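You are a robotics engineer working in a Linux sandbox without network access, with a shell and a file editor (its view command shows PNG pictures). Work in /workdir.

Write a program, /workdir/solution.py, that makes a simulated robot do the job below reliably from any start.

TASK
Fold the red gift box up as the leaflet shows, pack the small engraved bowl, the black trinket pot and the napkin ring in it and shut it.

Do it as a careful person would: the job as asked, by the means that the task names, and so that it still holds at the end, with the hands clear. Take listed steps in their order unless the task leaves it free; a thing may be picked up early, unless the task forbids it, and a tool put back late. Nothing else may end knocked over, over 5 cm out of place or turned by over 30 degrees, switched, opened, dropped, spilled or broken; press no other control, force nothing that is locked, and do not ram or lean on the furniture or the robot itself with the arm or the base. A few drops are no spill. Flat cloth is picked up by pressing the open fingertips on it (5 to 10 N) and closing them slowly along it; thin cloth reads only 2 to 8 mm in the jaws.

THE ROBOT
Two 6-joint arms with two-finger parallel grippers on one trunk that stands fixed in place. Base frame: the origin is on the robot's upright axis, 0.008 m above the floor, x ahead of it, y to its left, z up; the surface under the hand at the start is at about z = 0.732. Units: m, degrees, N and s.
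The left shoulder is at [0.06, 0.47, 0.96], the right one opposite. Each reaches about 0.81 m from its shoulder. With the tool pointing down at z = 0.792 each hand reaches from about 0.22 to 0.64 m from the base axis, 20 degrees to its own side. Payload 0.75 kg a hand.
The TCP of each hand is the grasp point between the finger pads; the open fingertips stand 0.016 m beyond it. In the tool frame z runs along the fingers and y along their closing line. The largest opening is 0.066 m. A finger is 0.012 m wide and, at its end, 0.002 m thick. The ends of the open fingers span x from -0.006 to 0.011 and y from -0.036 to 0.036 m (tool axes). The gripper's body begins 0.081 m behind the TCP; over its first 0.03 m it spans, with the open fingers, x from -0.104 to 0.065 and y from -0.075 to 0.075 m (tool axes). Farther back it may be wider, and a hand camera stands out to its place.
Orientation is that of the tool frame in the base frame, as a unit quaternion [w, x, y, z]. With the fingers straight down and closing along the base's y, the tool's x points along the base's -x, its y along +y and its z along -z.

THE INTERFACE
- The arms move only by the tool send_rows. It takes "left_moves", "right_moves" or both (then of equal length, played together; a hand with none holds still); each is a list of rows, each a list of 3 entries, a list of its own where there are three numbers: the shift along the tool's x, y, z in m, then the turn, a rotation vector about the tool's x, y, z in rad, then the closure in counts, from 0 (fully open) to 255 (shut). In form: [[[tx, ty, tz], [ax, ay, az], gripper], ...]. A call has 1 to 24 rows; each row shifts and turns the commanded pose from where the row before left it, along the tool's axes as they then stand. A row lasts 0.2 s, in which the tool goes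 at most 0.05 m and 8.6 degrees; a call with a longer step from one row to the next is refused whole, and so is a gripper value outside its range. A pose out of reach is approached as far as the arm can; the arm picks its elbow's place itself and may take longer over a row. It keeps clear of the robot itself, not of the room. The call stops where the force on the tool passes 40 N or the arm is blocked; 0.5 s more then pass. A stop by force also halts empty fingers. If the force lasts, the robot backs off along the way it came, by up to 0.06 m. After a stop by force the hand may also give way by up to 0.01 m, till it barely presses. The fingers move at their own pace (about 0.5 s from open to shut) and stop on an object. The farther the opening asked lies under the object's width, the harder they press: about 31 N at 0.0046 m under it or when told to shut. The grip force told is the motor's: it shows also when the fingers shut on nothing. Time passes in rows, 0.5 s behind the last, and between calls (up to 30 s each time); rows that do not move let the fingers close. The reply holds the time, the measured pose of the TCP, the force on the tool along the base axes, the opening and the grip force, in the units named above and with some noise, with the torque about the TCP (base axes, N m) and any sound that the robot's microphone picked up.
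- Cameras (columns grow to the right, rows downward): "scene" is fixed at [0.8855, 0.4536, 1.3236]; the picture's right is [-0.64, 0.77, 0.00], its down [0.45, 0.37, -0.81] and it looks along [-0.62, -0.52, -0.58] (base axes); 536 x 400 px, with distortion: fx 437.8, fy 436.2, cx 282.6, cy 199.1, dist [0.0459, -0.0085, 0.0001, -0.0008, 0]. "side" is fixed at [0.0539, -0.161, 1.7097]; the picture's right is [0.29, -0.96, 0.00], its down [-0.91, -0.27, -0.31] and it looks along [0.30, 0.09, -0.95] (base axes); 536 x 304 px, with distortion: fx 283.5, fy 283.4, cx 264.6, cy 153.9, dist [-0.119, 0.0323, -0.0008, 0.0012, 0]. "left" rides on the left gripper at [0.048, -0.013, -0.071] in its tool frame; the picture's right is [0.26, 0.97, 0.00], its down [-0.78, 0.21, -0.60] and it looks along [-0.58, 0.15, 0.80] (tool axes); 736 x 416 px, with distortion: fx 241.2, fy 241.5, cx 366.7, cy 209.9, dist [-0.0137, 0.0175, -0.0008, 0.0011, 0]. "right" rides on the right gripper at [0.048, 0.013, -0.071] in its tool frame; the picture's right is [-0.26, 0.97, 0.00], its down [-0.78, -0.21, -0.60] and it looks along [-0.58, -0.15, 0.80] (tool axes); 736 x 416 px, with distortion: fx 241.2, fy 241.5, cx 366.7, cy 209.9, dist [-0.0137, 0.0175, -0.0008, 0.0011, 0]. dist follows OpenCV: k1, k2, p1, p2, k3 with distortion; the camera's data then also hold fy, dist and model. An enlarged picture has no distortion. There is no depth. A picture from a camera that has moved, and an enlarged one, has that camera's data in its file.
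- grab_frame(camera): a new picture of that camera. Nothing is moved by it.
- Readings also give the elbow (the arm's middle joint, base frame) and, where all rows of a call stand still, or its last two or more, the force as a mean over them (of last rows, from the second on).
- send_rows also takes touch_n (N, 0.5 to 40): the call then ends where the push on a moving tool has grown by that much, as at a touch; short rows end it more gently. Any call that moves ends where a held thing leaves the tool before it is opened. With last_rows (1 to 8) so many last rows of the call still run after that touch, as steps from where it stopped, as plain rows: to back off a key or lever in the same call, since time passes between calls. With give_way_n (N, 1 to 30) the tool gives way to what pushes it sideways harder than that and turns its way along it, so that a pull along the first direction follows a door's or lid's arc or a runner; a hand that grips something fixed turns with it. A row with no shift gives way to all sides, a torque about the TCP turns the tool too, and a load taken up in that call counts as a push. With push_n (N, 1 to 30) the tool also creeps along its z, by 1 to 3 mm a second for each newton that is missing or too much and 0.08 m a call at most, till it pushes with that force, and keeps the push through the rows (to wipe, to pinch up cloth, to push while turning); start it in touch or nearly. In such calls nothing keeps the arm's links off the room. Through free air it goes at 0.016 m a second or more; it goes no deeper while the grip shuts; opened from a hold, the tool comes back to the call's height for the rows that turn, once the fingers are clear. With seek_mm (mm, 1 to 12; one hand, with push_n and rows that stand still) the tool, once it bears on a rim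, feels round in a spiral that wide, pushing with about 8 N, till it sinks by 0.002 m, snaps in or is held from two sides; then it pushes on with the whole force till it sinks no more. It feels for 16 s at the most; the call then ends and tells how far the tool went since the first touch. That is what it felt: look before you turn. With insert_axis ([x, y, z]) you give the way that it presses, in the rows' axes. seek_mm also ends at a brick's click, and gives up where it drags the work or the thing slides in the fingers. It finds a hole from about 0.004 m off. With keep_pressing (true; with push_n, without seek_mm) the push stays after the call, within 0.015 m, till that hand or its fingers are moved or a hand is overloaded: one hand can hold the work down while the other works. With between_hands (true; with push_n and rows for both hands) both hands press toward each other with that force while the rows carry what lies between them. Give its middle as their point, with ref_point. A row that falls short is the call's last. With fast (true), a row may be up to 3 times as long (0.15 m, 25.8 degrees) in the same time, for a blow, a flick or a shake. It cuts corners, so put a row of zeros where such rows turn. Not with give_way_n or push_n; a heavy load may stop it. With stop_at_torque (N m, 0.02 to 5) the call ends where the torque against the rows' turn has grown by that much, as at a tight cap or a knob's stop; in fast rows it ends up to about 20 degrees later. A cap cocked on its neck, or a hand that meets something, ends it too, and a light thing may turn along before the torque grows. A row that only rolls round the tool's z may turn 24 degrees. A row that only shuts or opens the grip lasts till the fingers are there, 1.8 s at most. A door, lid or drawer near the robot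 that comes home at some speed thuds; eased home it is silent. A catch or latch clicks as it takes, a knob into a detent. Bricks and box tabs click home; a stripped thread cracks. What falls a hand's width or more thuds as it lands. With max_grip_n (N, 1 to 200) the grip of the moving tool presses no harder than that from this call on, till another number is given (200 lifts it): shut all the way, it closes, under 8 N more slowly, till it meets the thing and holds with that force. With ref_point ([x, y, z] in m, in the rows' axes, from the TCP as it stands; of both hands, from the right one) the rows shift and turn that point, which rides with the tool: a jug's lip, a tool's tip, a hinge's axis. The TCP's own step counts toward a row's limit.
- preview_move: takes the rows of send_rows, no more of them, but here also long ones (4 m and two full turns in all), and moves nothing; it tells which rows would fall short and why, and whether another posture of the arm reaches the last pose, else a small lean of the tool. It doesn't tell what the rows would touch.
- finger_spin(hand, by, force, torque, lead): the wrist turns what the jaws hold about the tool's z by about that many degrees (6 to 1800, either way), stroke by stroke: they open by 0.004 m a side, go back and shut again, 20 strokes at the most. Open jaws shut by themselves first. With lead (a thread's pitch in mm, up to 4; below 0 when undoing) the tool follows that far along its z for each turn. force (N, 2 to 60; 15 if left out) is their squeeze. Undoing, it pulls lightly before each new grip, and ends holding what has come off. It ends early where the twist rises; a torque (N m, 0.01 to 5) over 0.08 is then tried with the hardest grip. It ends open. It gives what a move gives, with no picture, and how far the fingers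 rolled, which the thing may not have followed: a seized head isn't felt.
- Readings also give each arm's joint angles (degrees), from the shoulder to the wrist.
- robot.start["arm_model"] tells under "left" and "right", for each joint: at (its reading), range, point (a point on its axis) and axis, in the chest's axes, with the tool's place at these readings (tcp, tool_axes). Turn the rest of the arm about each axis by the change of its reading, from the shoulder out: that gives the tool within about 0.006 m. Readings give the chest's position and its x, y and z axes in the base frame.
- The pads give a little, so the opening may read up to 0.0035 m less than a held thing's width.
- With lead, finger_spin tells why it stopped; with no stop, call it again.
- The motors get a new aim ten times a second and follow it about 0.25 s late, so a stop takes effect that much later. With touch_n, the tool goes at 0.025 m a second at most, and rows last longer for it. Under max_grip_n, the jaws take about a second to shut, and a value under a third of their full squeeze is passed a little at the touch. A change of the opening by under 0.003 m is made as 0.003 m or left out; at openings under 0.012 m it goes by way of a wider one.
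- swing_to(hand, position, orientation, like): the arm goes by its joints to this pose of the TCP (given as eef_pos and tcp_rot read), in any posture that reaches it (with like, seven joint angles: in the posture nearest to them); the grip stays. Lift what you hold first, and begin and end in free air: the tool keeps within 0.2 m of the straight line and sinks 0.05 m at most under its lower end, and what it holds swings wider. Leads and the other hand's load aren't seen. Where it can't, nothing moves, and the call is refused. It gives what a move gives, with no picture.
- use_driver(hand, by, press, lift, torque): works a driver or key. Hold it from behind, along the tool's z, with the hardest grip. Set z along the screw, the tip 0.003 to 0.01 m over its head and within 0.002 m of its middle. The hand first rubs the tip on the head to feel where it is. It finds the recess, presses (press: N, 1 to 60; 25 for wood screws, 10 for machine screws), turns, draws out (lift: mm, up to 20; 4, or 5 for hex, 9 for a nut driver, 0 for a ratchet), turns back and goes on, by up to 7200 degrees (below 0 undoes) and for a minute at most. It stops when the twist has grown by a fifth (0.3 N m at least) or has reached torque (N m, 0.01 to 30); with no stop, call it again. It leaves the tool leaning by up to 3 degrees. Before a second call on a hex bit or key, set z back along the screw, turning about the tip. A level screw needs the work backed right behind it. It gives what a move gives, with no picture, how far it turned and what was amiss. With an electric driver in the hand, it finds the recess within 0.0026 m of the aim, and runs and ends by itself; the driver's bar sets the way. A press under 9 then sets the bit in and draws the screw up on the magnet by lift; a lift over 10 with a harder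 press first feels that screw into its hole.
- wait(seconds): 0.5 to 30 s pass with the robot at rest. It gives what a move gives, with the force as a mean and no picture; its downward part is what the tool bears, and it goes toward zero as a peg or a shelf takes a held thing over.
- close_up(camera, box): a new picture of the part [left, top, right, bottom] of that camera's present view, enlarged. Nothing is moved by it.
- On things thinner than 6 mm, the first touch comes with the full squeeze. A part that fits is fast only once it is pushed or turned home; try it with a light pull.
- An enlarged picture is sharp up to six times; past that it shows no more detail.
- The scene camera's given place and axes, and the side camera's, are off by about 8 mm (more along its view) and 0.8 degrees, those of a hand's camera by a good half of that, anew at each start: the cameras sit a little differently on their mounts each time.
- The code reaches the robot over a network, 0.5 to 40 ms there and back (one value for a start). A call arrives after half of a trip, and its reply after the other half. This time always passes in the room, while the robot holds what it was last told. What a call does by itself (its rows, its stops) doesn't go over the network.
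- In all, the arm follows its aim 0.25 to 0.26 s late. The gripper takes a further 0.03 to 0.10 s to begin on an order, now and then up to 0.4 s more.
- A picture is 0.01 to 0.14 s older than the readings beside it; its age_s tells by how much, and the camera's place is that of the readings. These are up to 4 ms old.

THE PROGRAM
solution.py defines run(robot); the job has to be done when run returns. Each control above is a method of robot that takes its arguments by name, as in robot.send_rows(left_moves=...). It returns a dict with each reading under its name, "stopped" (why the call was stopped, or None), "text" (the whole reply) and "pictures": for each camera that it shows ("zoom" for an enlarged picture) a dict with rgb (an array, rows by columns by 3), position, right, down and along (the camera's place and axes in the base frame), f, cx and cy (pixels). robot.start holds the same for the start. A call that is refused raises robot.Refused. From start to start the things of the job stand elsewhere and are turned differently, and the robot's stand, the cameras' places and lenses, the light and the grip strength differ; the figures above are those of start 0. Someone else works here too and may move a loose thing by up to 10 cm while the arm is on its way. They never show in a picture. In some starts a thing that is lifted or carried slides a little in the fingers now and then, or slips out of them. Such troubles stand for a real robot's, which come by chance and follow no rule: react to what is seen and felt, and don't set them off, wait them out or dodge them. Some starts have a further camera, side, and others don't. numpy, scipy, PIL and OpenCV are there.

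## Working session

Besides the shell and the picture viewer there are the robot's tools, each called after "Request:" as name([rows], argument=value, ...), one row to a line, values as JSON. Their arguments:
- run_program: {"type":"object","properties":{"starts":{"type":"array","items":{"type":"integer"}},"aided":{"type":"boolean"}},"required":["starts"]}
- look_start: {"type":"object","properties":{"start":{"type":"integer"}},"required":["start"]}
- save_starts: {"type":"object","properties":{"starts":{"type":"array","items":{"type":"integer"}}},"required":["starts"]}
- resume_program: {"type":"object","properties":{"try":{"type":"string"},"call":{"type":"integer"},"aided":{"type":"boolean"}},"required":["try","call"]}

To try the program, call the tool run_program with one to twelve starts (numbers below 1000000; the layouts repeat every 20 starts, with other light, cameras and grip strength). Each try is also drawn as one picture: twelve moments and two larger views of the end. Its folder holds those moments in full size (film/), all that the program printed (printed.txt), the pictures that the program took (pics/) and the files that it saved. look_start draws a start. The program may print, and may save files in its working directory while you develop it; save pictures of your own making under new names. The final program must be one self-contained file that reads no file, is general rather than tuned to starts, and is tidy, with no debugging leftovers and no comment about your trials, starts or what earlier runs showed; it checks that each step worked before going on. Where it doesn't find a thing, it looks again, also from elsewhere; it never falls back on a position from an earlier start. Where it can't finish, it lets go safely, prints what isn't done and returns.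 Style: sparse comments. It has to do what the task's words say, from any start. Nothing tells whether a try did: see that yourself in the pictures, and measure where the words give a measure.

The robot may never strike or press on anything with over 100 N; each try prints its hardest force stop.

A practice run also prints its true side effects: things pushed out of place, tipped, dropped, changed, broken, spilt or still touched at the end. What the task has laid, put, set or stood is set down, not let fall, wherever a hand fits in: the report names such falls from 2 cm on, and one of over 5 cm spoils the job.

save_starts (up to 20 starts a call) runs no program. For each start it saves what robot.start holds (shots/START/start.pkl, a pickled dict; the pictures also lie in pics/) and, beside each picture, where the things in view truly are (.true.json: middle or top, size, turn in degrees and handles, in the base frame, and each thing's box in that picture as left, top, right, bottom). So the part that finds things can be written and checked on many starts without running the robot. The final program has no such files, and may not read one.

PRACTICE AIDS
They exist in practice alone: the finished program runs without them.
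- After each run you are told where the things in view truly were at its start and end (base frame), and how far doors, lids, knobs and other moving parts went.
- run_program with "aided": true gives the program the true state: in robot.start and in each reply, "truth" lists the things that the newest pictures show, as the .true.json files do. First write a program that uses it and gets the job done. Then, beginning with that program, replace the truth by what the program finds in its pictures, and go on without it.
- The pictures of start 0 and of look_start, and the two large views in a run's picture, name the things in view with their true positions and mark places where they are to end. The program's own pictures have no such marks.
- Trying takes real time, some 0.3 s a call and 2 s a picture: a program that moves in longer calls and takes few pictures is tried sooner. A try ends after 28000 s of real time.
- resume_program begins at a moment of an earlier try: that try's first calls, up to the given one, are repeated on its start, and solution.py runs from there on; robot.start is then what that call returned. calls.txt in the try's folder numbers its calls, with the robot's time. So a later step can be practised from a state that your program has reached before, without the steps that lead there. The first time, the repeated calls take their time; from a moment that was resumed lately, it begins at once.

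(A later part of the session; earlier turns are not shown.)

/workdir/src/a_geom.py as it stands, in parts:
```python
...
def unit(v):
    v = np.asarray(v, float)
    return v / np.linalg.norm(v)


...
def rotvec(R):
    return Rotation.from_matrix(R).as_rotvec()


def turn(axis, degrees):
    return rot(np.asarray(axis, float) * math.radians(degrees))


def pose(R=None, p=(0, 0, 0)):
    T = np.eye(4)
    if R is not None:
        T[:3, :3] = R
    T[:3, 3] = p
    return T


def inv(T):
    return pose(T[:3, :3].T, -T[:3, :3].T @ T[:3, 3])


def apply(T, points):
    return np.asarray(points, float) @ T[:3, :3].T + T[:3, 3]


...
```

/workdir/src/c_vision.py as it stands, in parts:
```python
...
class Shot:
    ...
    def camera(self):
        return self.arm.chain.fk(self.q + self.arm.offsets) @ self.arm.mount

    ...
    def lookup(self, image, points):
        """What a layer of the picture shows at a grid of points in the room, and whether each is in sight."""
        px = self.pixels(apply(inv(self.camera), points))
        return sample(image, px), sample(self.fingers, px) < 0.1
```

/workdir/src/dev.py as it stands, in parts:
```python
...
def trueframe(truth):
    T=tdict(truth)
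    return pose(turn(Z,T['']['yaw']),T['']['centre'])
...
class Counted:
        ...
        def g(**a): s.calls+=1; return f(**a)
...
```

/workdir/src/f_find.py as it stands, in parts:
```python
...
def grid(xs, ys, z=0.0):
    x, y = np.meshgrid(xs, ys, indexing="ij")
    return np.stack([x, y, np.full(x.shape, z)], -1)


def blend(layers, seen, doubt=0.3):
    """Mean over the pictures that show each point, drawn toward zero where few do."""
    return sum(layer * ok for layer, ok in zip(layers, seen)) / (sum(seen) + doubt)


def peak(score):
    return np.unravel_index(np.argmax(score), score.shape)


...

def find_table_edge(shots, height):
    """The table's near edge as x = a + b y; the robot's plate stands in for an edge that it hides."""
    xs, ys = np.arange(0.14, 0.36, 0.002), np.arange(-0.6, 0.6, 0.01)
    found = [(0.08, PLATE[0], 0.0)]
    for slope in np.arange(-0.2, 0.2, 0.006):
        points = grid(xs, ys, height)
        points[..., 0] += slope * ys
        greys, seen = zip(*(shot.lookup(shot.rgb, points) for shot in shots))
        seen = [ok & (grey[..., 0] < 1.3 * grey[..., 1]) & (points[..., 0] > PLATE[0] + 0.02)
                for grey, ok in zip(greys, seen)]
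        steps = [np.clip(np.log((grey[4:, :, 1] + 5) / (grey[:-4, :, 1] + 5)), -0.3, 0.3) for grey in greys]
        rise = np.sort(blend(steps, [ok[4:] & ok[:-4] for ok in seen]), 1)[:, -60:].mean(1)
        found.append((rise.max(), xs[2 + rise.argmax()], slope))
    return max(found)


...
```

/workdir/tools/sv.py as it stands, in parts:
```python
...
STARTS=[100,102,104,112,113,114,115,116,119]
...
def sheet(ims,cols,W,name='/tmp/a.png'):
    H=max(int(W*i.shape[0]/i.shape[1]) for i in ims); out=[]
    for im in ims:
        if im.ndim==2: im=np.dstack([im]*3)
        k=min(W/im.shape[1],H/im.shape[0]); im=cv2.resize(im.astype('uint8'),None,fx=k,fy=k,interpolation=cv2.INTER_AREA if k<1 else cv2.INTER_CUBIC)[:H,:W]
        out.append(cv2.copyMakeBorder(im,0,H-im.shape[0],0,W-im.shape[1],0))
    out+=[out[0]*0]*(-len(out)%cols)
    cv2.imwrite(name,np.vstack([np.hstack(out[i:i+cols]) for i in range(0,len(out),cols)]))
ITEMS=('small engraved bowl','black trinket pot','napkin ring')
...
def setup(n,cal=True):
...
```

```bash
cd /workdir && python3 - <<'E'
p='/workdir/src/f_find.py'; t=open(p).read()
a=t.index('def find_table_edge')
t=t[:a]+'''def contours(shots, points, faint, skip_card=False):
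    """The edges on which the pictures agree in a level plane, as complex numbers of twice their angle."""
    slopes, seen = [], []
    for shot in shots:
        colour, ok = shot.lookup(shot.rgb, points)
        if skip_card:
            ok &= shot.lookup(shot.red, points)[0] < 0.5
        colour = cv2.GaussianBlur(np.log(colour + 15), (0, 0), 0.8)
        gx, gy = np.gradient(2 * colour - colour.mean(2, keepdims=True), axis=(0, 1))
        slopes.append(((gx + 1j * gy) ** 2).sum(2) / ((gx ** 2 + gy ** 2).sum(2) + faint ** 2))
        seen.append(cv2.blur(ok * 1.0, (7, 7)) > 0.99)
    return blend(slopes, seen)


def find_line(shots, xs, ys, height, length, most):
    """The clearest straight edge of this length within `most` degrees of the y axis: (score, frame at its middle)."""
    step = xs[1] - xs[0]
    points = grid(xs, ys, height)
    edges = contours(shots, points, 0.04, skip_card=True)
    span = np.arange(-round(length / 2 / step), round(length / 2 / step) + 1) * step
    found = []
    for yaw in np.arange(-most, most, 0.7):
        local = grid(span, span) @ turn(Z, yaw)
        line = np.exp(-(local[..., 0] / step) ** 2) * (np.abs(local[..., 1]) < length / 2)
        score = fftconvolve((edges * np.exp(-2j * math.radians(yaw))).real, line / line.sum(), "same")
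        found.append((score.max(), pose(turn(Z, yaw), points[peak(score)])))
    return max(found, key=lambda match: match[0])


def find_rims(shots, xs, ys, height, least=0.5):
    """Round rims of an item's size, best first: (score, centre, radius)."""
    step = xs[1] - xs[0]
    points = grid(xs, ys, height)
    edges = contours(shots, points, 0.07)
    radii = np.arange(0.018, 0.035, step / 2)
    span = np.arange(-round(0.04 / step), round(0.04 / step) + 1) * step
    spoke = span[:, None] + 1j * span
    scores = []
    for radius in radii:
        ring = np.exp(-((np.abs(spoke) - radius) / step) ** 2)
        scores.append(fftconvolve(edges, ring / ring.sum() * np.exp(-2j * np.angle(spoke)), "same").real)
    scores, rims = np.array(scores), []
    while scores.max() > least:
        k, i, j = peak(scores)
        rims.append((scores[k, i, j], points[i, j], radii[k]))
        scores[:, np.linalg.norm(points - points[i, j], axis=2) < 0.036] = 0
    return rims
'''
open(p,'w').write(t)
E
cat > tools/t2.py <<'E'
from sv import *
import time
ims=[]
for n in STARTS:
    d,s,S=setup(n); z=s.frame[2,3]-.0016; t=time.time(); sh=S['survey']
    e=find_line(sh,np.arange(.17,.36,.002),np.arange(-.7,.7,.002),z,.7,15); l=find_line(sh,np.arange(.42,.8,.002),np.arange(-.2,.6,.002),z,.42,35)
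    f=lambda l:f'{l[0]:.2f} {np.round(l[1][:2,3],3).tolist()} {np.degrees(rotvec(l[1][:3,:3])[2]):.1f}'
    print(n,'edge',f(e),'leaf',f(l),f'{time.time()-t:.1f}')
    ims.append(np.clip(contours(sh,grid(np.arange(.1,.9,.002),np.arange(-.7,.7,.002),z),.04,True).real*255,0,255)[::-1,::-1])
sheet(ims,3,500)
E
cd tools; python3 t2.py
```

```text
100 edge 0.50 [0.184, 0.424] -2.4 leaf 0.81 [0.596, 0.066] -7.7 1.4
102 edge 0.61 [0.206, -0.4] 6.7 leaf 0.83 [0.558, 0.254] -7.7 1.1
104 edge 0.86 [0.224, -0.05] -2.4 leaf 0.79 [0.628, 0.322] 8.4 1.1
112 edge 0.66 [0.176, -0.094] 0.4 leaf 0.78 [0.53, 0.258] 19.6 1.0
113 edge 0.76 [0.182, 0.232] -1.0 leaf 0.79 [0.62, 0.138] 16.8 1.0
114 edge 0.92 [0.236, 0.31] 1.8 leaf 0.65 [0.734, 0.182] -4.9 1.0
115 edge 0.79 [0.178, -0.174] 1.1 leaf 0.66 [0.604, 0.188] -9.1 1.0
116 edge 0.84 [0.24, -0.34] 5.3 leaf 0.71 [0.692, 0.21] 8.4 0.9
119 edge 0.73 [0.186, -0.302] 1.8 leaf 0.74 [0.556, 0.228] 4.2 1.0
```

View /tmp/a.png

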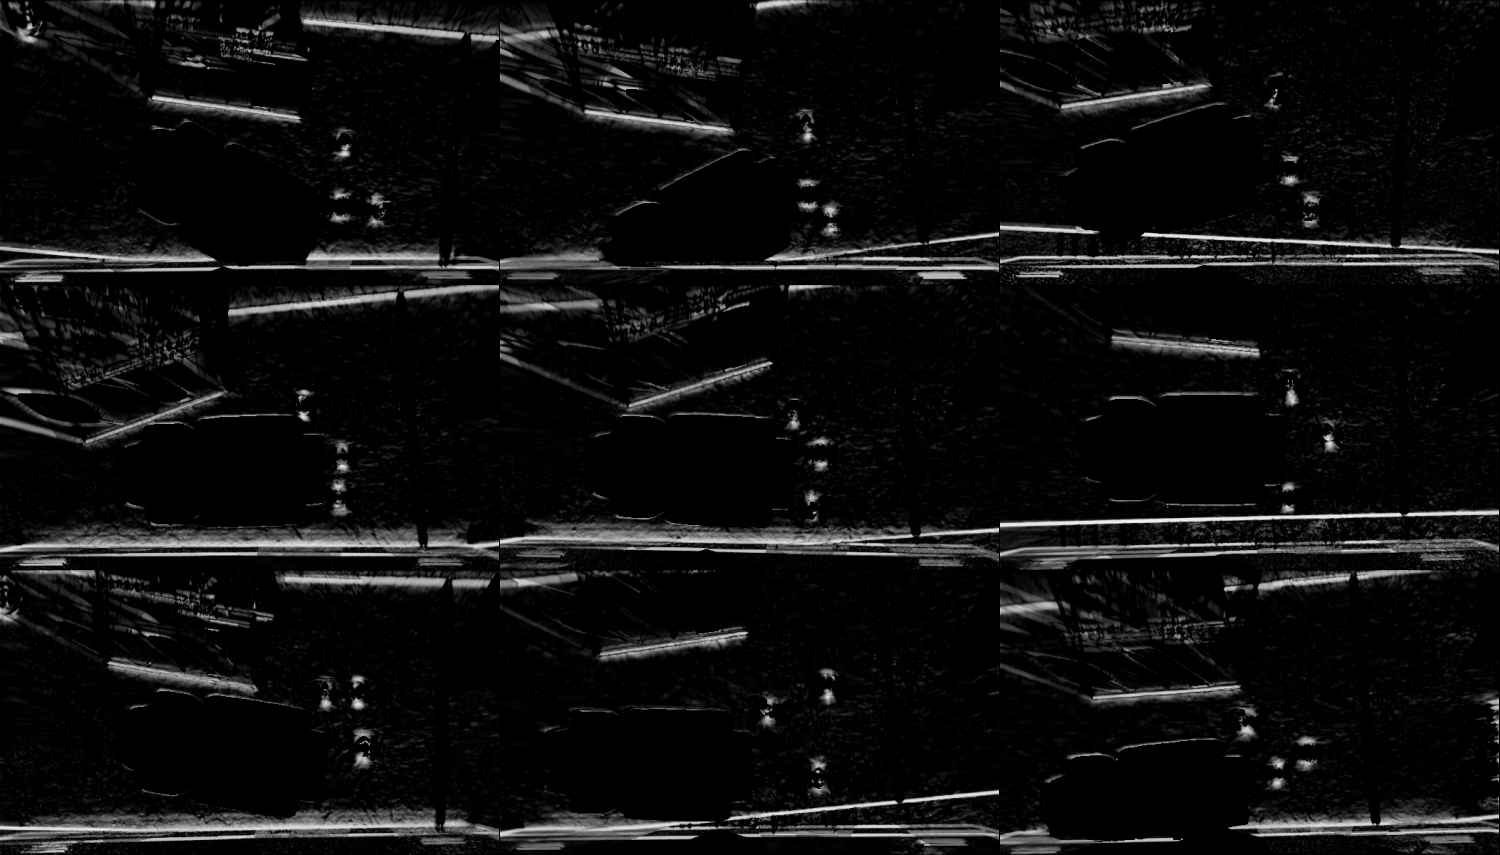

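```bash
cd /workdir && grep -H -E "^(rub|turned|moved)" runs/0[2-6]*/printed.txt | cut -c6-190 | head -40; grep -l "def swivel" runs/*/solution.py | head -3; ls -la --time-style=full-iso runs/049_start11/*.txt runs/049_start11/solution.py runs/068_start100/calls.txt runs/068_start100/solution.py| cut -c30-; tail -1 runs/067_start11/calls.txt | cut -c1-200
```

```text
029_start11/printed.txt:moved  |  box[391, 54, 742] y-13 t0
029_start11/printed.txt:moved  |  box[382, 73, 742] y-12 t0
032_start11/printed.txt:moved  |  box[409, 63, 742] y-5 t0
038_start11/printed.txt:moved  | nFE=-12 nBE=-12 box[357, 45, 742] y-3 t0
040_start11/printed.txt:rub  l tip[-53.4 201.6  2.3] err[-15.3  3.9  0.7] F[ -2.  -2.8 -25.1] w0.0 | nFE=-12 nBE=-12 box[407, 63, 742] y-5 t0
040_start11/printed.txt:turned  | nFE=-12 nBE=-12 nS=86 box[407, 62, 742] y-5 t0
040_start11/printed.txt:rub  l tip[-66.8 24.1  1.6] err[-11.6  1.2  0. ] F[ -2.1 -2.6 -11.9] w0.0 | nS=86 nBE=-12 nFE=-12 box[348, 47, 742] y-5 t0
040_start11/printed.txt:moved  | nS=86 nBE=-12 nFE=-12 box[347, 48, 742] y-6 t0
040_start11/printed.txt:rub  l tip[45.5 48.3 1.7] err[5.4 2.6 0.1] F[ 4.7  0.1 -10.1] w0.0 | nS=86 nBE=-12 nFE=-12 box[390, 43, 742] y-5 t0
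040_start11/printed.txt:moved  | nS=86 nBE=-12 nFE=-12 box[390, 43, 742] y-5 t0
041_start11/printed.txt:rub  l tip[-73.8 20.7  1.6] err[-13.3 -0.6 -0. ] F[ -2.  -2.3 -12.3] w0.0 | nS=86 nBE=-12 nFE=-12 box[348, 47, 742] y-8 t0
041_start11/printed.txt:moved  | nS=86 nBE=-12 nFE=-12 box[347, 47, 742] y-8 t0
042_start11/printed.txt:rub  l tip[-74.4 33.  1.7] err[-12.6  1.9  0.1] F[ -1.7 -2.9 -17.1] w0.0 | nS=86 nBE=-12 nFE=-12 box[344, 58, 742] y-8 t0
042_start11/printed.txt:moved  | nS=86 nBE=-12 nFE=-12 box[342, 58, 742] y-8 t0
058_start11/printed.txt:rub  r tip[ 48.5 -178.7  2.5] err[ 1.4 -11.6  0.9] F[ 1 -3 -11]15 w0 | F=90 I=88 T=91 box[367,-64,742]y-1t0 fBE=81 fS=89 nBE=79 nFE=90 nS=89
059_start11/printed.txt:rub  r tip[ 27.9 -44.  2.4] err[5.9 0.9 0.8] F[ 4 -1 -9]24 w0 | F=90 I=88 T=91 box[391,-66,742]y1t0 fBE=81 fS=89 nBE=79 nS=89
060_start11/printed.txt:rub  r tip[-37.6 -49.4  2.5] err[-9.6 -4.8 0.9] F[ -4  1 -12]15 w0 | F=90 I=88 T=91 box[355,-72,742]y-2t0 fBE=81 fS=89 nBE=79 nFE=90 nS=89 nW=97
runs/040_start11/solution.py
runs/041_start11/solution.py
runs/042_start11/solution.py
1 1970-01-01 00:00:00.000000000 +0000 runs/049_start11/calls.txt
0 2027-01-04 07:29:19.522909298 +0000 runs/049_start11/printed.txt
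4 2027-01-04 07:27:25.466201506 +0000 runs/049_start11/solution.py
7 1970-01-01 00:00:00.000000000 +0000 runs/068_start100/calls.txt
7 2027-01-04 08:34:55.143104798 +0000 runs/068_start100/solution.py
382 974.4 s close_up
```

```bash
cd /workdir/tools && cat > t3.py <<'E'
from sv import *
rows={k:[] for k in ITEMS}; ims=[]
for n in STARTS:
    d,s,S=setup(n); z=s.frame[2,3]-.0016; G=s.frame@inv(trueframe(d['start']['truth']))
    for k in ITEMS:
        if n==100 and 'bowl' in k: continue
        t=d['truth'][k]; c=apply(G,t['centre']); xs,ys=(np.arange(v-.05,v+.05,.0007) for v in c[:2])
        best=max((r[0],h,r[1],r[2]) for h in np.arange(.008,.034,.001) for r in find_rims(S[k],xs,ys,z+h,.1)[:1])
        one=[(find_rims([sh],xs,ys,z+.022,.1))[0] for sh in S[k]]
        a=np.linspace(0,6.28,24)[:,None]; P=best[2]+best[3]*np.linspace(.5,.75,4)[None,:,None]*np.stack([np.cos(a),np.sin(a),0*a],-1)
        col=S[k][0].lookup(S[k][0].rgb,P)[0]; sat=np.median(col[...,2]/(col[...,0]+1))
        rows[k].append(f"{n} size{t['size'][0]*1000:.0f}x{t['size'][2]*1000:.0f} two: {best[0]:.2f} h{best[1]*1000:.0f} D{best[3]*2000:.0f} e{((best[2]-c)[:2]*1000)} | "+' '.join(f"{o[0]:.2f} D{o[2]*2000:.0f} d{np.linalg.norm((o[1]-best[2])[:2])*1000:.1f}" for o in one)+f' b/r {sat:.2f}')
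        if n in(112,116,104):
            sh=min((sh for sh in S['cal']+S['survey']+sum((S[j] for j in ITEMS),[]) if sh.lookup(sh.red,(c+.04*np.array([[X,-X,Y,-Y]])))[1].all() and (sh.camera[2,3]-z)/np.linalg.norm(sh.camera[:3,3]-c)<.72),key=lambda sh:apply(inv(sh.camera),c)[2])
            e=unit(c-sh.camera[:3,3]); u=unit(np.cross(e,Z)); v=np.cross(e,u); g=np.linspace(-.04,.04,200)
            ims.append(sh.lookup(sh.rgb,c+g[:,None,None]*v+g[None,:,None]*u)[0][...,::-1])
for k in ITEMS: print(k); print('\n'.join(rows[k]))
sheet(ims,9,170)
E
python3 t3.py
```

```text
small engraved bowl
102 size56x25 two: 0.85 h27 D51 e[-6.6  0.4] | 0.75 D52 d3.0 0.76 D53 d2.0 b/r 0.19
104 size59x24 two: 0.86 h29 D53 e[-2.4  0.4] | 0.76 D56 d4.5 0.76 D56 d3.5 b/r 0.22
112 size55x25 two: 0.85 h26 D50 e[-1.  -0.3] | 0.75 D51 d2.2 0.76 D52 d1.6 b/r 0.22
113 size54x23 two: 0.85 h27 D49 e[-3.1  1.1] | 0.75 D50 d3.0 0.75 D51 d1.6 b/r 0.19
114 size55x23 two: 0.82 h28 D51 e[-3.1 -0.3] | 0.72 D53 d4.1 0.75 D53 d5.3 b/r 0.18
115 size61x23 two: 0.85 h29 D53 e[-1.7 -0.3] | 0.75 D55 d3.6 0.75 D57 d3.6 b/r 0.24
116 size62x23 two: 0.85 h30 D56 e[-0.3 -0.3] | 0.75 D59 d5.0 0.75 D59 d3.1 b/r 0.33
119 size54x23 two: 0.84 h18 D52 e[-1.7 -0.3] | 0.74 D50 d2.5 0.75 D50 d3.1 b/r 0.24
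black trinket pot
100 size53x23 two: 0.77 h15 D54 e[ 1.1 -0.3] | 0.68 D51 d4.1 0.69 D51 d2.9 b/r 0.77
102 size54x25 two: 0.80 h16 D54 e[-3.1  0.4] | 0.70 D53 d3.0 0.71 D52 d2.0 b/r 0.80
104 size48x22 two: 0.78 h18 D47 e[-1.  -0.3] | 0.69 D46 d2.0 0.69 D46 d1.6 b/r 0.79
112 size52x25 two: 0.79 h25 D50 e[-3.1 -1. ] | 0.68 D51 d1.6 0.71 D51 d1.6 b/r 0.82
113 size51x23 two: 0.78 h18 D51 e[-1.7 -0.3] | 0.69 D50 d1.6 0.69 D49 d1.6 b/r 0.73
114 size47x24 two: 0.80 h16 D47 e[-0.3  0.4] | 0.70 D46 d3.0 0.72 D45 d2.0 b/r 0.74
115 size54x24 two: 0.80 h17 D54 e[2.5 0.4] | 0.70 D52 d2.9 0.72 D52 d2.1 b/r 0.85
116 size49x25 two: 0.81 h24 D47 e[-0.3 -1. ] | 0.71 D48 d1.4 0.72 D47 d0.7 b/r 0.78
119 size51x23 two: 0.77 h16 D51 e[-2.4  0.4] | 0.69 D49 d3.5 0.68 D47 d2.9 b/r 0.86
napkin ring
100 size43x23 two: 0.83 h21 D37 e[-0.3 -2.4] | 0.73 D37 d0.7 0.73 D37 d0.7 b/r 0.61
102 size45x25 two: 0.83 h25 D38 e[-4.5 -7.3] | 0.74 D39 d1.6 0.73 D39 d1.6 b/r 0.61
104 size47x23 two: 0.78 h20 D47 e[ 0.4 -0.3] | 0.69 D46 d2.5 0.70 D42 d0.0 b/r 0.31
112 size46x23 two: 0.84 h22 D39 e[-0.3 -0.3] | 0.74 D39 d0.0 0.74 D39 d0.0 b/r 0.81
113 size43x23 two: 0.84 h23 D37 e[-1.  -0.3] | 0.74 D37 d0.7 0.74 D37 d0.7 b/r 0.64
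114 size43x23 two: 0.84 h22 D37 e[0.4 0.4] | 0.74 D37 d0.0 0.74 D37 d0.0 b/r 0.62
115 size44x25 two: 0.83 h23 D38 e[1.8 1.1] | 0.73 D38 d0.7 0.74 D39 d0.7 b/r 0.62
116 size48x26 two: 0.83 h24 D42 e[0.4 0.4] | 0.74 D42 d1.6 0.73 D43 d1.0 b/r 0.44
119 size47x23 two: 0.80 h22 D40 e[-1.7  1.8] | 0.72 D40 d0.7 0.73 D40 d0.7 b/r 0.89
```

View /tmp/a.png

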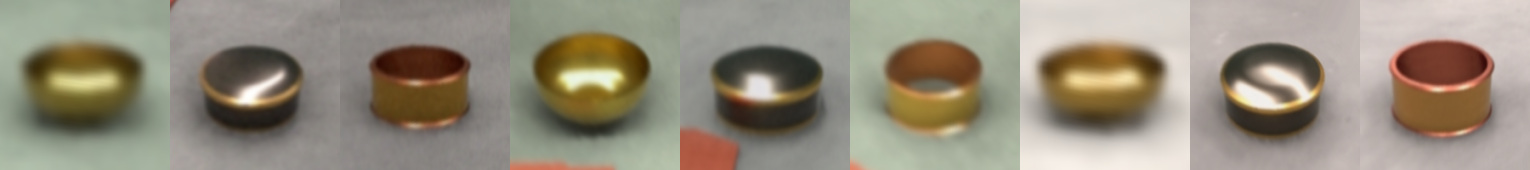

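```bash
cd /workdir && for r in 049 054 057 059 060; do echo "#### $r"; awk '/^def run\(robot\)/{f=1} f' runs/${r}_start11/solution.py | cut -c1-260; done; echo; cut -c1-170 runs/057_start11/printed.txt; cut -c1-170 runs/054_start11/printed.txt | tail -16
```

```text
#### 049
def run(robot):
    s=begin(robot,'047*/d',164); L,R=s.left,s.right; L.side=0
    if s.dry: s.frame=pose(turn(Z,-7),[.34,.06,s.z0]); s.angles.update({k:84 for k in FOLDS if 'side' in k or 'ear' in k}); s.hold(L,(0,40),28)
    s.phase='ear'
    for sx in (1,-1): s.fold_ear(R,sx,-1); s.say('done')
    s.right_side(R,-1,-62); s.right_side(R,1,-62); s.see(); s.say('re'); s.keep('d')
    s.phase='front'; R.side=1
    s.fold_front(); s.park(R); s.let_go(L); s.park(L); s.see(); s.keep('e'); s.say('end'); s.snap('end',size=.4)
#### 054
def run(robot):
    s=begin(robot,'053*/e',206); L,R=s.left,s.right; L.side=0; R.side=1; arm=R
    if s.dry: return
    def at(y, z, opening=0, lean=28, push=0, down=0):
        T = s.tool(mm(53, y, z), ((28 - lean) / 3, -lean), Y, opening / 2000)
        return Step(T, opening / 1000, s.push(0, push, -down), 0.004)
    def grip(w,n=1,**k):
        s.took(s.robot.send_rows(right_moves=[[[0,0,0],[0,0,0],round(255*(1-w/66))]]*n,**k)); arm.opening=w/1000
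        s.say(f"grip{w} {k} {s.reply['right_grip_force']}",R); print(s.reply['text'].split('chest axes')[1].split('\n')[1:])
    s.braced(arm,[at(-56,22,36,4,0,4),at(-62,14,36,0,0,4)]); s.say('low',R)
    grip(0); s.rest(1); s.say('rest',R); s.keep('g')
    for n in (12,6,3): grip(0,3,max_grip_n=n)
    s.snap("front", (0, -0.08, 0.04), 0.3); s.snap('L',cam='left')
    grip(13,2,max_grip_n=200); grip(0); grip(14,2); grip(20,2); grip(30,2)
    s.snap("front", (0, -0.08, 0.04), 0.3); s.snap('L',cam='left'); s.keep('h')
#### 057
def run(robot):
    s=begin(robot,'054*/g',209); L,R=s.left,s.right; L.side=0; R.side=0
    if s.dry: s.frame=pose(turn(Z,-7),[.34,.06,s.z0]); s.angles.update({k:88 for k in FOLDS if 'side' in k or 'ear' in k or k in('front','top','inner')}); s.hold(L,(5,55),28); s.travel(R,s.tool(mm(53,-83,14),(9,0),Y),.01)
    s.phase='press'
    s.let_go(L); s.park(L); s.say('free',R)
    ax=s.frame[:3,0]
    def roll(d,f): s.play({R:[Step(about(apply(R.goal,TIP),ax,-d)@R.goal,force=-f*Z,speed=0.003),Step()]},sliding=True); s.say(f'roll{d}',R)
    roll(4,5); roll(4,5)
    if not s.clicks:
        grip(s,R,0,max_grip_n=3); roll(-13,3); grip(s,R,0,max_grip_n=25); s.say('shut',R)
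        roll(5,5); roll(4,5); roll(4,5)
    if not s.clicks:
        grip(s,R,0,max_grip_n=8)
        for f in (10,18,26): s.play({R:[Step(force=-f*Z),Step()]},sliding=True); s.say(f'down{f}',R)
    grip(s,R,0.03,max_grip_n=200); s.say('open',R)
#### 059
def run(robot):
    s=begin(robot,'058*/l',252); L,R=s.left,s.right; L.side=0; R.side=0
    if s.dry: s.frame=pose(turn(Z,0),[.367,-.066,s.z0]); s.angles.update({k:88 for k in FOLDS if 'side' in k or 'ear' in k or k in('front','top','inner')}); s.hold(R,(0,160),30)
    s.phase='slide'; s.let_go(R)
    s.slide(np.array([.022,0,0])); s.see(); s.say('slid')
    s.hold(R,(0,160),30); s.see(); s.say('hold',R); s.keep('l')
    for name,sg in(('near_wing',-1),('far_wing',1)):
        s.phase=name; L.side=-sg
        if s.lift_flap(L,name,.262,.046)<20: print('nolift'); break
        s.see()
        back=s.sweep_flap(L,name,.262,.046,max(8,s.angles[name]-3),160,lean=10); s.say('top',L)
        s.rest(7); s.braced(L,[Step(T,force=np.zeros(3),speed=0.01) for T in back[:-5]]); s.say('back',L)
    s.park(L); s.let_go(R); s.see(); s.keep('m')
    s.snap("w", (0, 0.12, 0.04), 0.55)
#### 060
def run(robot):
    s=begin(robot,'059*/m',284); L,R=s.left,s.right; L.side=0; R.side=0
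    if s.dry: s.frame=pose(turn(Z,0),[.388,-.07,s.z0]); s.angles.update({k:88 for k in FOLDS if 'side' in k or 'ear' in k or k in('front','top','inner','near_wing')})
    s.phase='slide'
    s.slide(np.array([-.028,0,0])); s.see(); s.say('slid'); s.park(R); s.home()
    s.phase='ears'
    s.travel(R,s.tool(mm(0,-83,35),(0,-5),Y),.03); s.go(R,Step(opening=0.),Step(),Step(),Step()); s.go(R,Step(force=-15*Z)); R.weight=R.press.copy(); s.see()
    for sx in(1,-1): s.fold_ear(L,sx,1)
    s.park(L); s.go(R,Step(force=np.zeros(3)),Step(opening=.03),Step(),Step(),Step()); s.see()
    s.phase='wing'
    s.hold(R,(0,180),32); s.see(); s.say('hold',R); s.keep('n')
    for name,sd,ac,ln,top,lean,outw in(('far_wing',-1,.265,.046,158,10,5),('tuck',1,0.,.0444,167,0,28)):
        s.phase=name; L.side=sd
        if s.lift_flap(L,name,ac,ln)<20: print('nolift'); return
        s.see()
        back=s.sweep_flap(L,name,ac,ln,max(8,s.angles[name]-3),top,lean,outw); s.say('top',L)
        s.rest(7); s.braced(L,[Step(T,force=np.zeros(3),speed=0.01) for T in back[:-5]]); s.say('back')
    s.park(L); s.let_go(R); s.see(); s.hold(R,(0,-15),18); s.see(); s.keep('o')
    s.phase='lid'
    def at(p,push=0,down=0,speed=.004): return Step(s.tool(mm(0,*p),(0,5),Y,OPEN/2),OPEN,s.push(0,-push,-down),speed)
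    s.travel(L,at((312,9)).T,OPEN); s.land(L,-CARD/2,5)
    s.braced(L,[at((304,-2),4,5,.002),at((304,-1),4),Step()]); s.say('hook',L)
    for B,l in((3,4),(8,10),(14,18),(22,26)): s.braced(L,[at(corner(B,l)-[0,1],3)]); s.say(f'up{B},{l}',L)
    s.rest(5); s.go(L,at(corner(22,26)+[45,0],speed=.01)); s.say('off')
    s.keep('p'); s.snap("w", (0, 0.12, 0.04), 0.55)

free  r tip[ 48.7 -84.2 14.4] err[ 0.7 -4.2 -0.4] F[ 0 1 -6]13 w8 | F=90 I=110 T=70 box[340,59,742]y-5t0 fBE=82 fS=88 nBE=79 nFE=90 nS=88
roll4  r tip[ 49.9 -82.9 14.1] err[ 1.9 -2.9 -0.7] F[-1 -2 4]16 w8 | I=106 T=74 box[341,60,742]y-5t0
roll4  r tip[ 50.1 -81.6 14.1] err[ 2.1 -1.6 -0.7] F[ 0 -3 14]13 w9 | I=104 T=76 box[342,61,742]y-5t0 fS=89 nS=89
roll-13  r tip[ 49.5 -83.2 11.8] err[ 1.5 -3.2 -3. ] F[-1 -1 3]12 w11 | I=102 T=77 box[342,59,742]y-5t0
shut  r tip[ 49.6 -85.  11.6] err[ 1.5 -5. -3.2] F[-1 -1 3]4 w8 | B=-2 I=101 L=-1 T=80 box[342,59,747]y-5t3 fBE=81
SOUND heard: click, click
roll5  r tip[ 49.5 -84.8  9.5] err[ 1.4 -4.8 -5.3] F[-1 -1 -3]12 w8 | B=-0 I=100 L=-0 box[343,59,742]y-5t0
roll4  r tip[ 49.9 -84.3  9.3] err[ 1.9 -4.3 -5.5] F[-1 -2 7]13 w8 | 
roll4  r tip[ 50.7 -82.9 11.5] err[ 2.6 -2.9 -3.3] F[ 0 -2 11]14 w9 | B=1 box[344,60,743]y-5t1
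open  r tip[ 50.4 -83.1  9.5] err[ 2.3 -3.1 -5.3] F[ 0 -2 15]4 w30 | B=-0 box[344,60,742]y-5t0
[]
grip0 {'max_grip_n': 6} 7.5  r tip[ 48.8 -79.9 14.3] err[ 0.7 -4.3 -0.5] F[ 0 0 -4]9 w9 | T=71
[]
grip0 {'max_grip_n': 3} 4.3  r tip[ 49.1 -79.7 14. ] err[ 1. -4.3 -0.8] F[ 0 0 -3]8 w9 | I=107 T=73
[]
grip13 {'max_grip_n': 200} 0.1  r tip[ 49.3 -77.4 13.7] err[ 1.2 -4.1 -1.1] F[-1 0 -3]4 w13 | I=109 T=70
[]
grip0 {} 33.2  r tip[ 49.3 -80.5 13.7] err[ 1.3 -4.6 -1.1] F[ 0 0 -3]1 w8 | I=110
[]
grip14 {} 0.1  r tip[ 49.5 -77.2 13.6] err[ 1.4 -4.3 -1.2] F[-1 0 -3]4 w14 | I=109
[]
grip20 {} 0.0  r tip[ 49.8 -73.9 13.5] err[ 1.7 -3.9 -1.2] F[-1 0 -3]5 w20 | 
[]
grip30 {} 0.0  r tip[ 50.2 -68.3 13.4] err[ 2.1 -3.3 -1.4] F[-1 -1 -3]5 w30 | box[340,58,742]y-5t0
[]
KEEP h 221
```

```bash
cd /workdir && for r in 047; do echo "#### $r"; awk '/^def run\(robot\)/{f=1} f' runs/${r}_start11/solution.py | cut -c1-200; done; cut -c1-150 runs/049_start11/printed.txt | head -9; cut -c1-150 runs/053_start11/printed.txt | head -16;  cut -c1-150 runs/056_start11/printed.txt | head -12
```

```text
#### 047
def run(robot):
    s=begin(robot,'044*/d',156); L,R=s.left,s.right; L.side=0
    if s.dry: s.frame=pose(turn(Z,-7),[.34,.06,s.z0]); s.angles.update({k:84 for k in FOLDS if 'side' in k or 'ear' in k}); s.hold(L,(0,40),28)
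    s.phase='re'; s.right_side(R,-1,-62); s.right_side(R,1,-62); s.see(); s.say('re'); s.keep('d')
    s.phase='front'; R.side=1
    s.fold_front(); s.park(R); s.let_go(L); s.park(L); s.see(); s.keep('e'); s.say('end'); s.snap('end',size=.4)
ear  r tip[ 28.8 -49.7 10.6] err[ 0.8 -1.6 -0.4] F[ 0 -1 2]9 w66 | box[339,57,742]y-6t0 fBE=82 fFE=150 fS=79 nBE=79 nFE=82 nS=87
done  | fFE=87 fS=78
ear  r tip[-27.1 -49.8 11.4] err[ 0.9 -1.7 0.4] F[-1 -2 4]7 w66 | fFE=86 fS=77 nFE=150 nS=81
done  | nFE=89
re  | fS=85 nS=87
KEEP d 180
edge  r tip[  1.2 -133.3  5.2] err[ 0.5 -3.3 1.5] F[ 2 9 -9]33 w66 | 
9,1/9; edge  r tip[  1.2 -133.1  4.8] err[ 0.5 -3.2 1.2] F[ 2 8 -8]26 w66 | 
59/-1 4,-1/6; 59/6 3,-1/7; 59/11 4,-1/8; 59/19 5,-0/10; 58/26 5,-0/11; 57/45 9,1/12; lifted  r tip[  2.4 -114.6  46.4] err[ 1.7 -1.7 1.2] F[ 2 6 -2]20
edge  r tip[ 55.4 -134.9  5.4] err[ 1.6 -2.1 1.5] F[ 2  9 -16]29 w66 | box[338,58,742]y-6t0 fBE=82 fFE=86 fS=85 nBE=79 nFE=89 nS=87
10,1/9; edge  r tip[ 55.2 -134.9  5.3] err[ 1.5 -1.9 1.5] F[ 0 7 -5]21 w66 | 
60/-0 3,-2/6; 60/6 4,-1/7; 60/13 4,-1/8; 60/20 5,-1/10; 60/28 5,-0/11; 59/38 4,-1/12; 58/44 6,-1/15; lifted  r tip[ 59.9 -115.5  46.8] err[ 6.3 -4.9 -
front  r tip[ 55.3 -76.7 92.9] err[ 2.3 -2.7 -0.1] F[ 0 4 -9]9 w0 | F=83 I=30 T=8 fFE=89
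front  r tip[ 55.8 -79.8 79.5] err[2.8 0.2 3.5] F[ 1 3 -7]5 w0 | F=88 I=28 T=6
front  r tip[ 56.2 -69.1 75.9] err[ 5.4 -0.8 2.7] F[-2 3 -9]11 w24 | F=91 I=37 T=14 fFE=93 fS=84 nFE=95
front  r tip[ 56.1 -58.2 70.7] err[ 6.6 -0.1 4.1] F[ -3  2 -10]10 w40 | I=42 T=28 fFE=95 nFE=99
front  r tip[ 56. -53.4 56.9] err[ 7.3 -1.4 2.2] F[-3 1 -8]9 w45 | T=52
front  r tip[ 55.3 -54.9 42.6] err[ 7. -1.6 1.8] F[-3 -1 -9]9 w40 | F=90 I=49 T=71 fFE=94 fS=87 nFE=93
front  r tip[ 51.4 -58.7 30.9] err[ 3.2 -0.8 1.1] F[-2 -3 -4]8 w32 | F=88 I=53 T=86 fFE=89 fS=89 nFE=89 nS=89
KEEP e 206
shut  r tip[ 51.4 -70.6 28.6] err[ 3.5 -5.4 -0.2] F[-1 1 -6]18 w17 l tip[ 5.9 52.5 3.4] err[ 0.9 4.1 -0.6] F[ 3 -8 -24]24 w0 | F=89 I=65 T=95 fFE=90 f
shut  r tip[ 51.6 -70.7 28.6] err[ 3.6 -5.5 -0.2] F[-1 1 -6]18 w17 | T=96
down  r tip[ 51.6 -70.9 28.7] err[ 3.7 -5.7 -0.1] F[ -1  1 -18]24 w17 | 
done  r tip[ 49. -62.6 22.3] err[ 1. -3.9 -7.1] F[-1 0 1]3 w31 | I=58 T=95
KEEP f 215
eased  r tip[ 49.1 -84.3 13.9] err[ 1. -4.3 -0.9] F[ 0 0 -5]8 w9 | F=90 I=107 T=73 box[340,59,742]y-5t0 fBE=82 fS=88 nBE=79 nFE=90 nS=88
over  l tip[-54.7 -84.5 71.8] err[0.3 1. 1.7] F[ 1 -7 -10]3 w0 | I=106 T=74 box[341,59,742]y-5t0
press5  l tip[-56.4 -82.8 55.9] err[-1.4 2.8 -1.7] F[ 5 -11 -28]8 w0 | I=105 T=76 fS=89 nS=89
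SOUND heard: click, click
press12  l tip[-57.1 -80.6 54.6] err[-2.1 4.9 -3.1] F[ 4 -11 -30]13 w0 | I=99 T=81
press20  l tip[-57.2 -80.  54.2] err[-2.2 5.5 -3.4] F[ 1 -8 -28]21 w0 | I=97 T=83
press26  l tip[-58.5 -77.6 52.8] err[-3.5 7.9 -4.8] F[ 3 -12 -39]25 w0 | I=93 T=87
clock: 540.4
left_eef_pos: [0.2727, -0.0039, 0.8064]
left_tcp_rot: [-0.107, -0.667, 0.717, -0.175]
left_force: [7.9, -9.1, 22.1]
left_wrist_torque: [-0.4, -0.03, 0.07]
```

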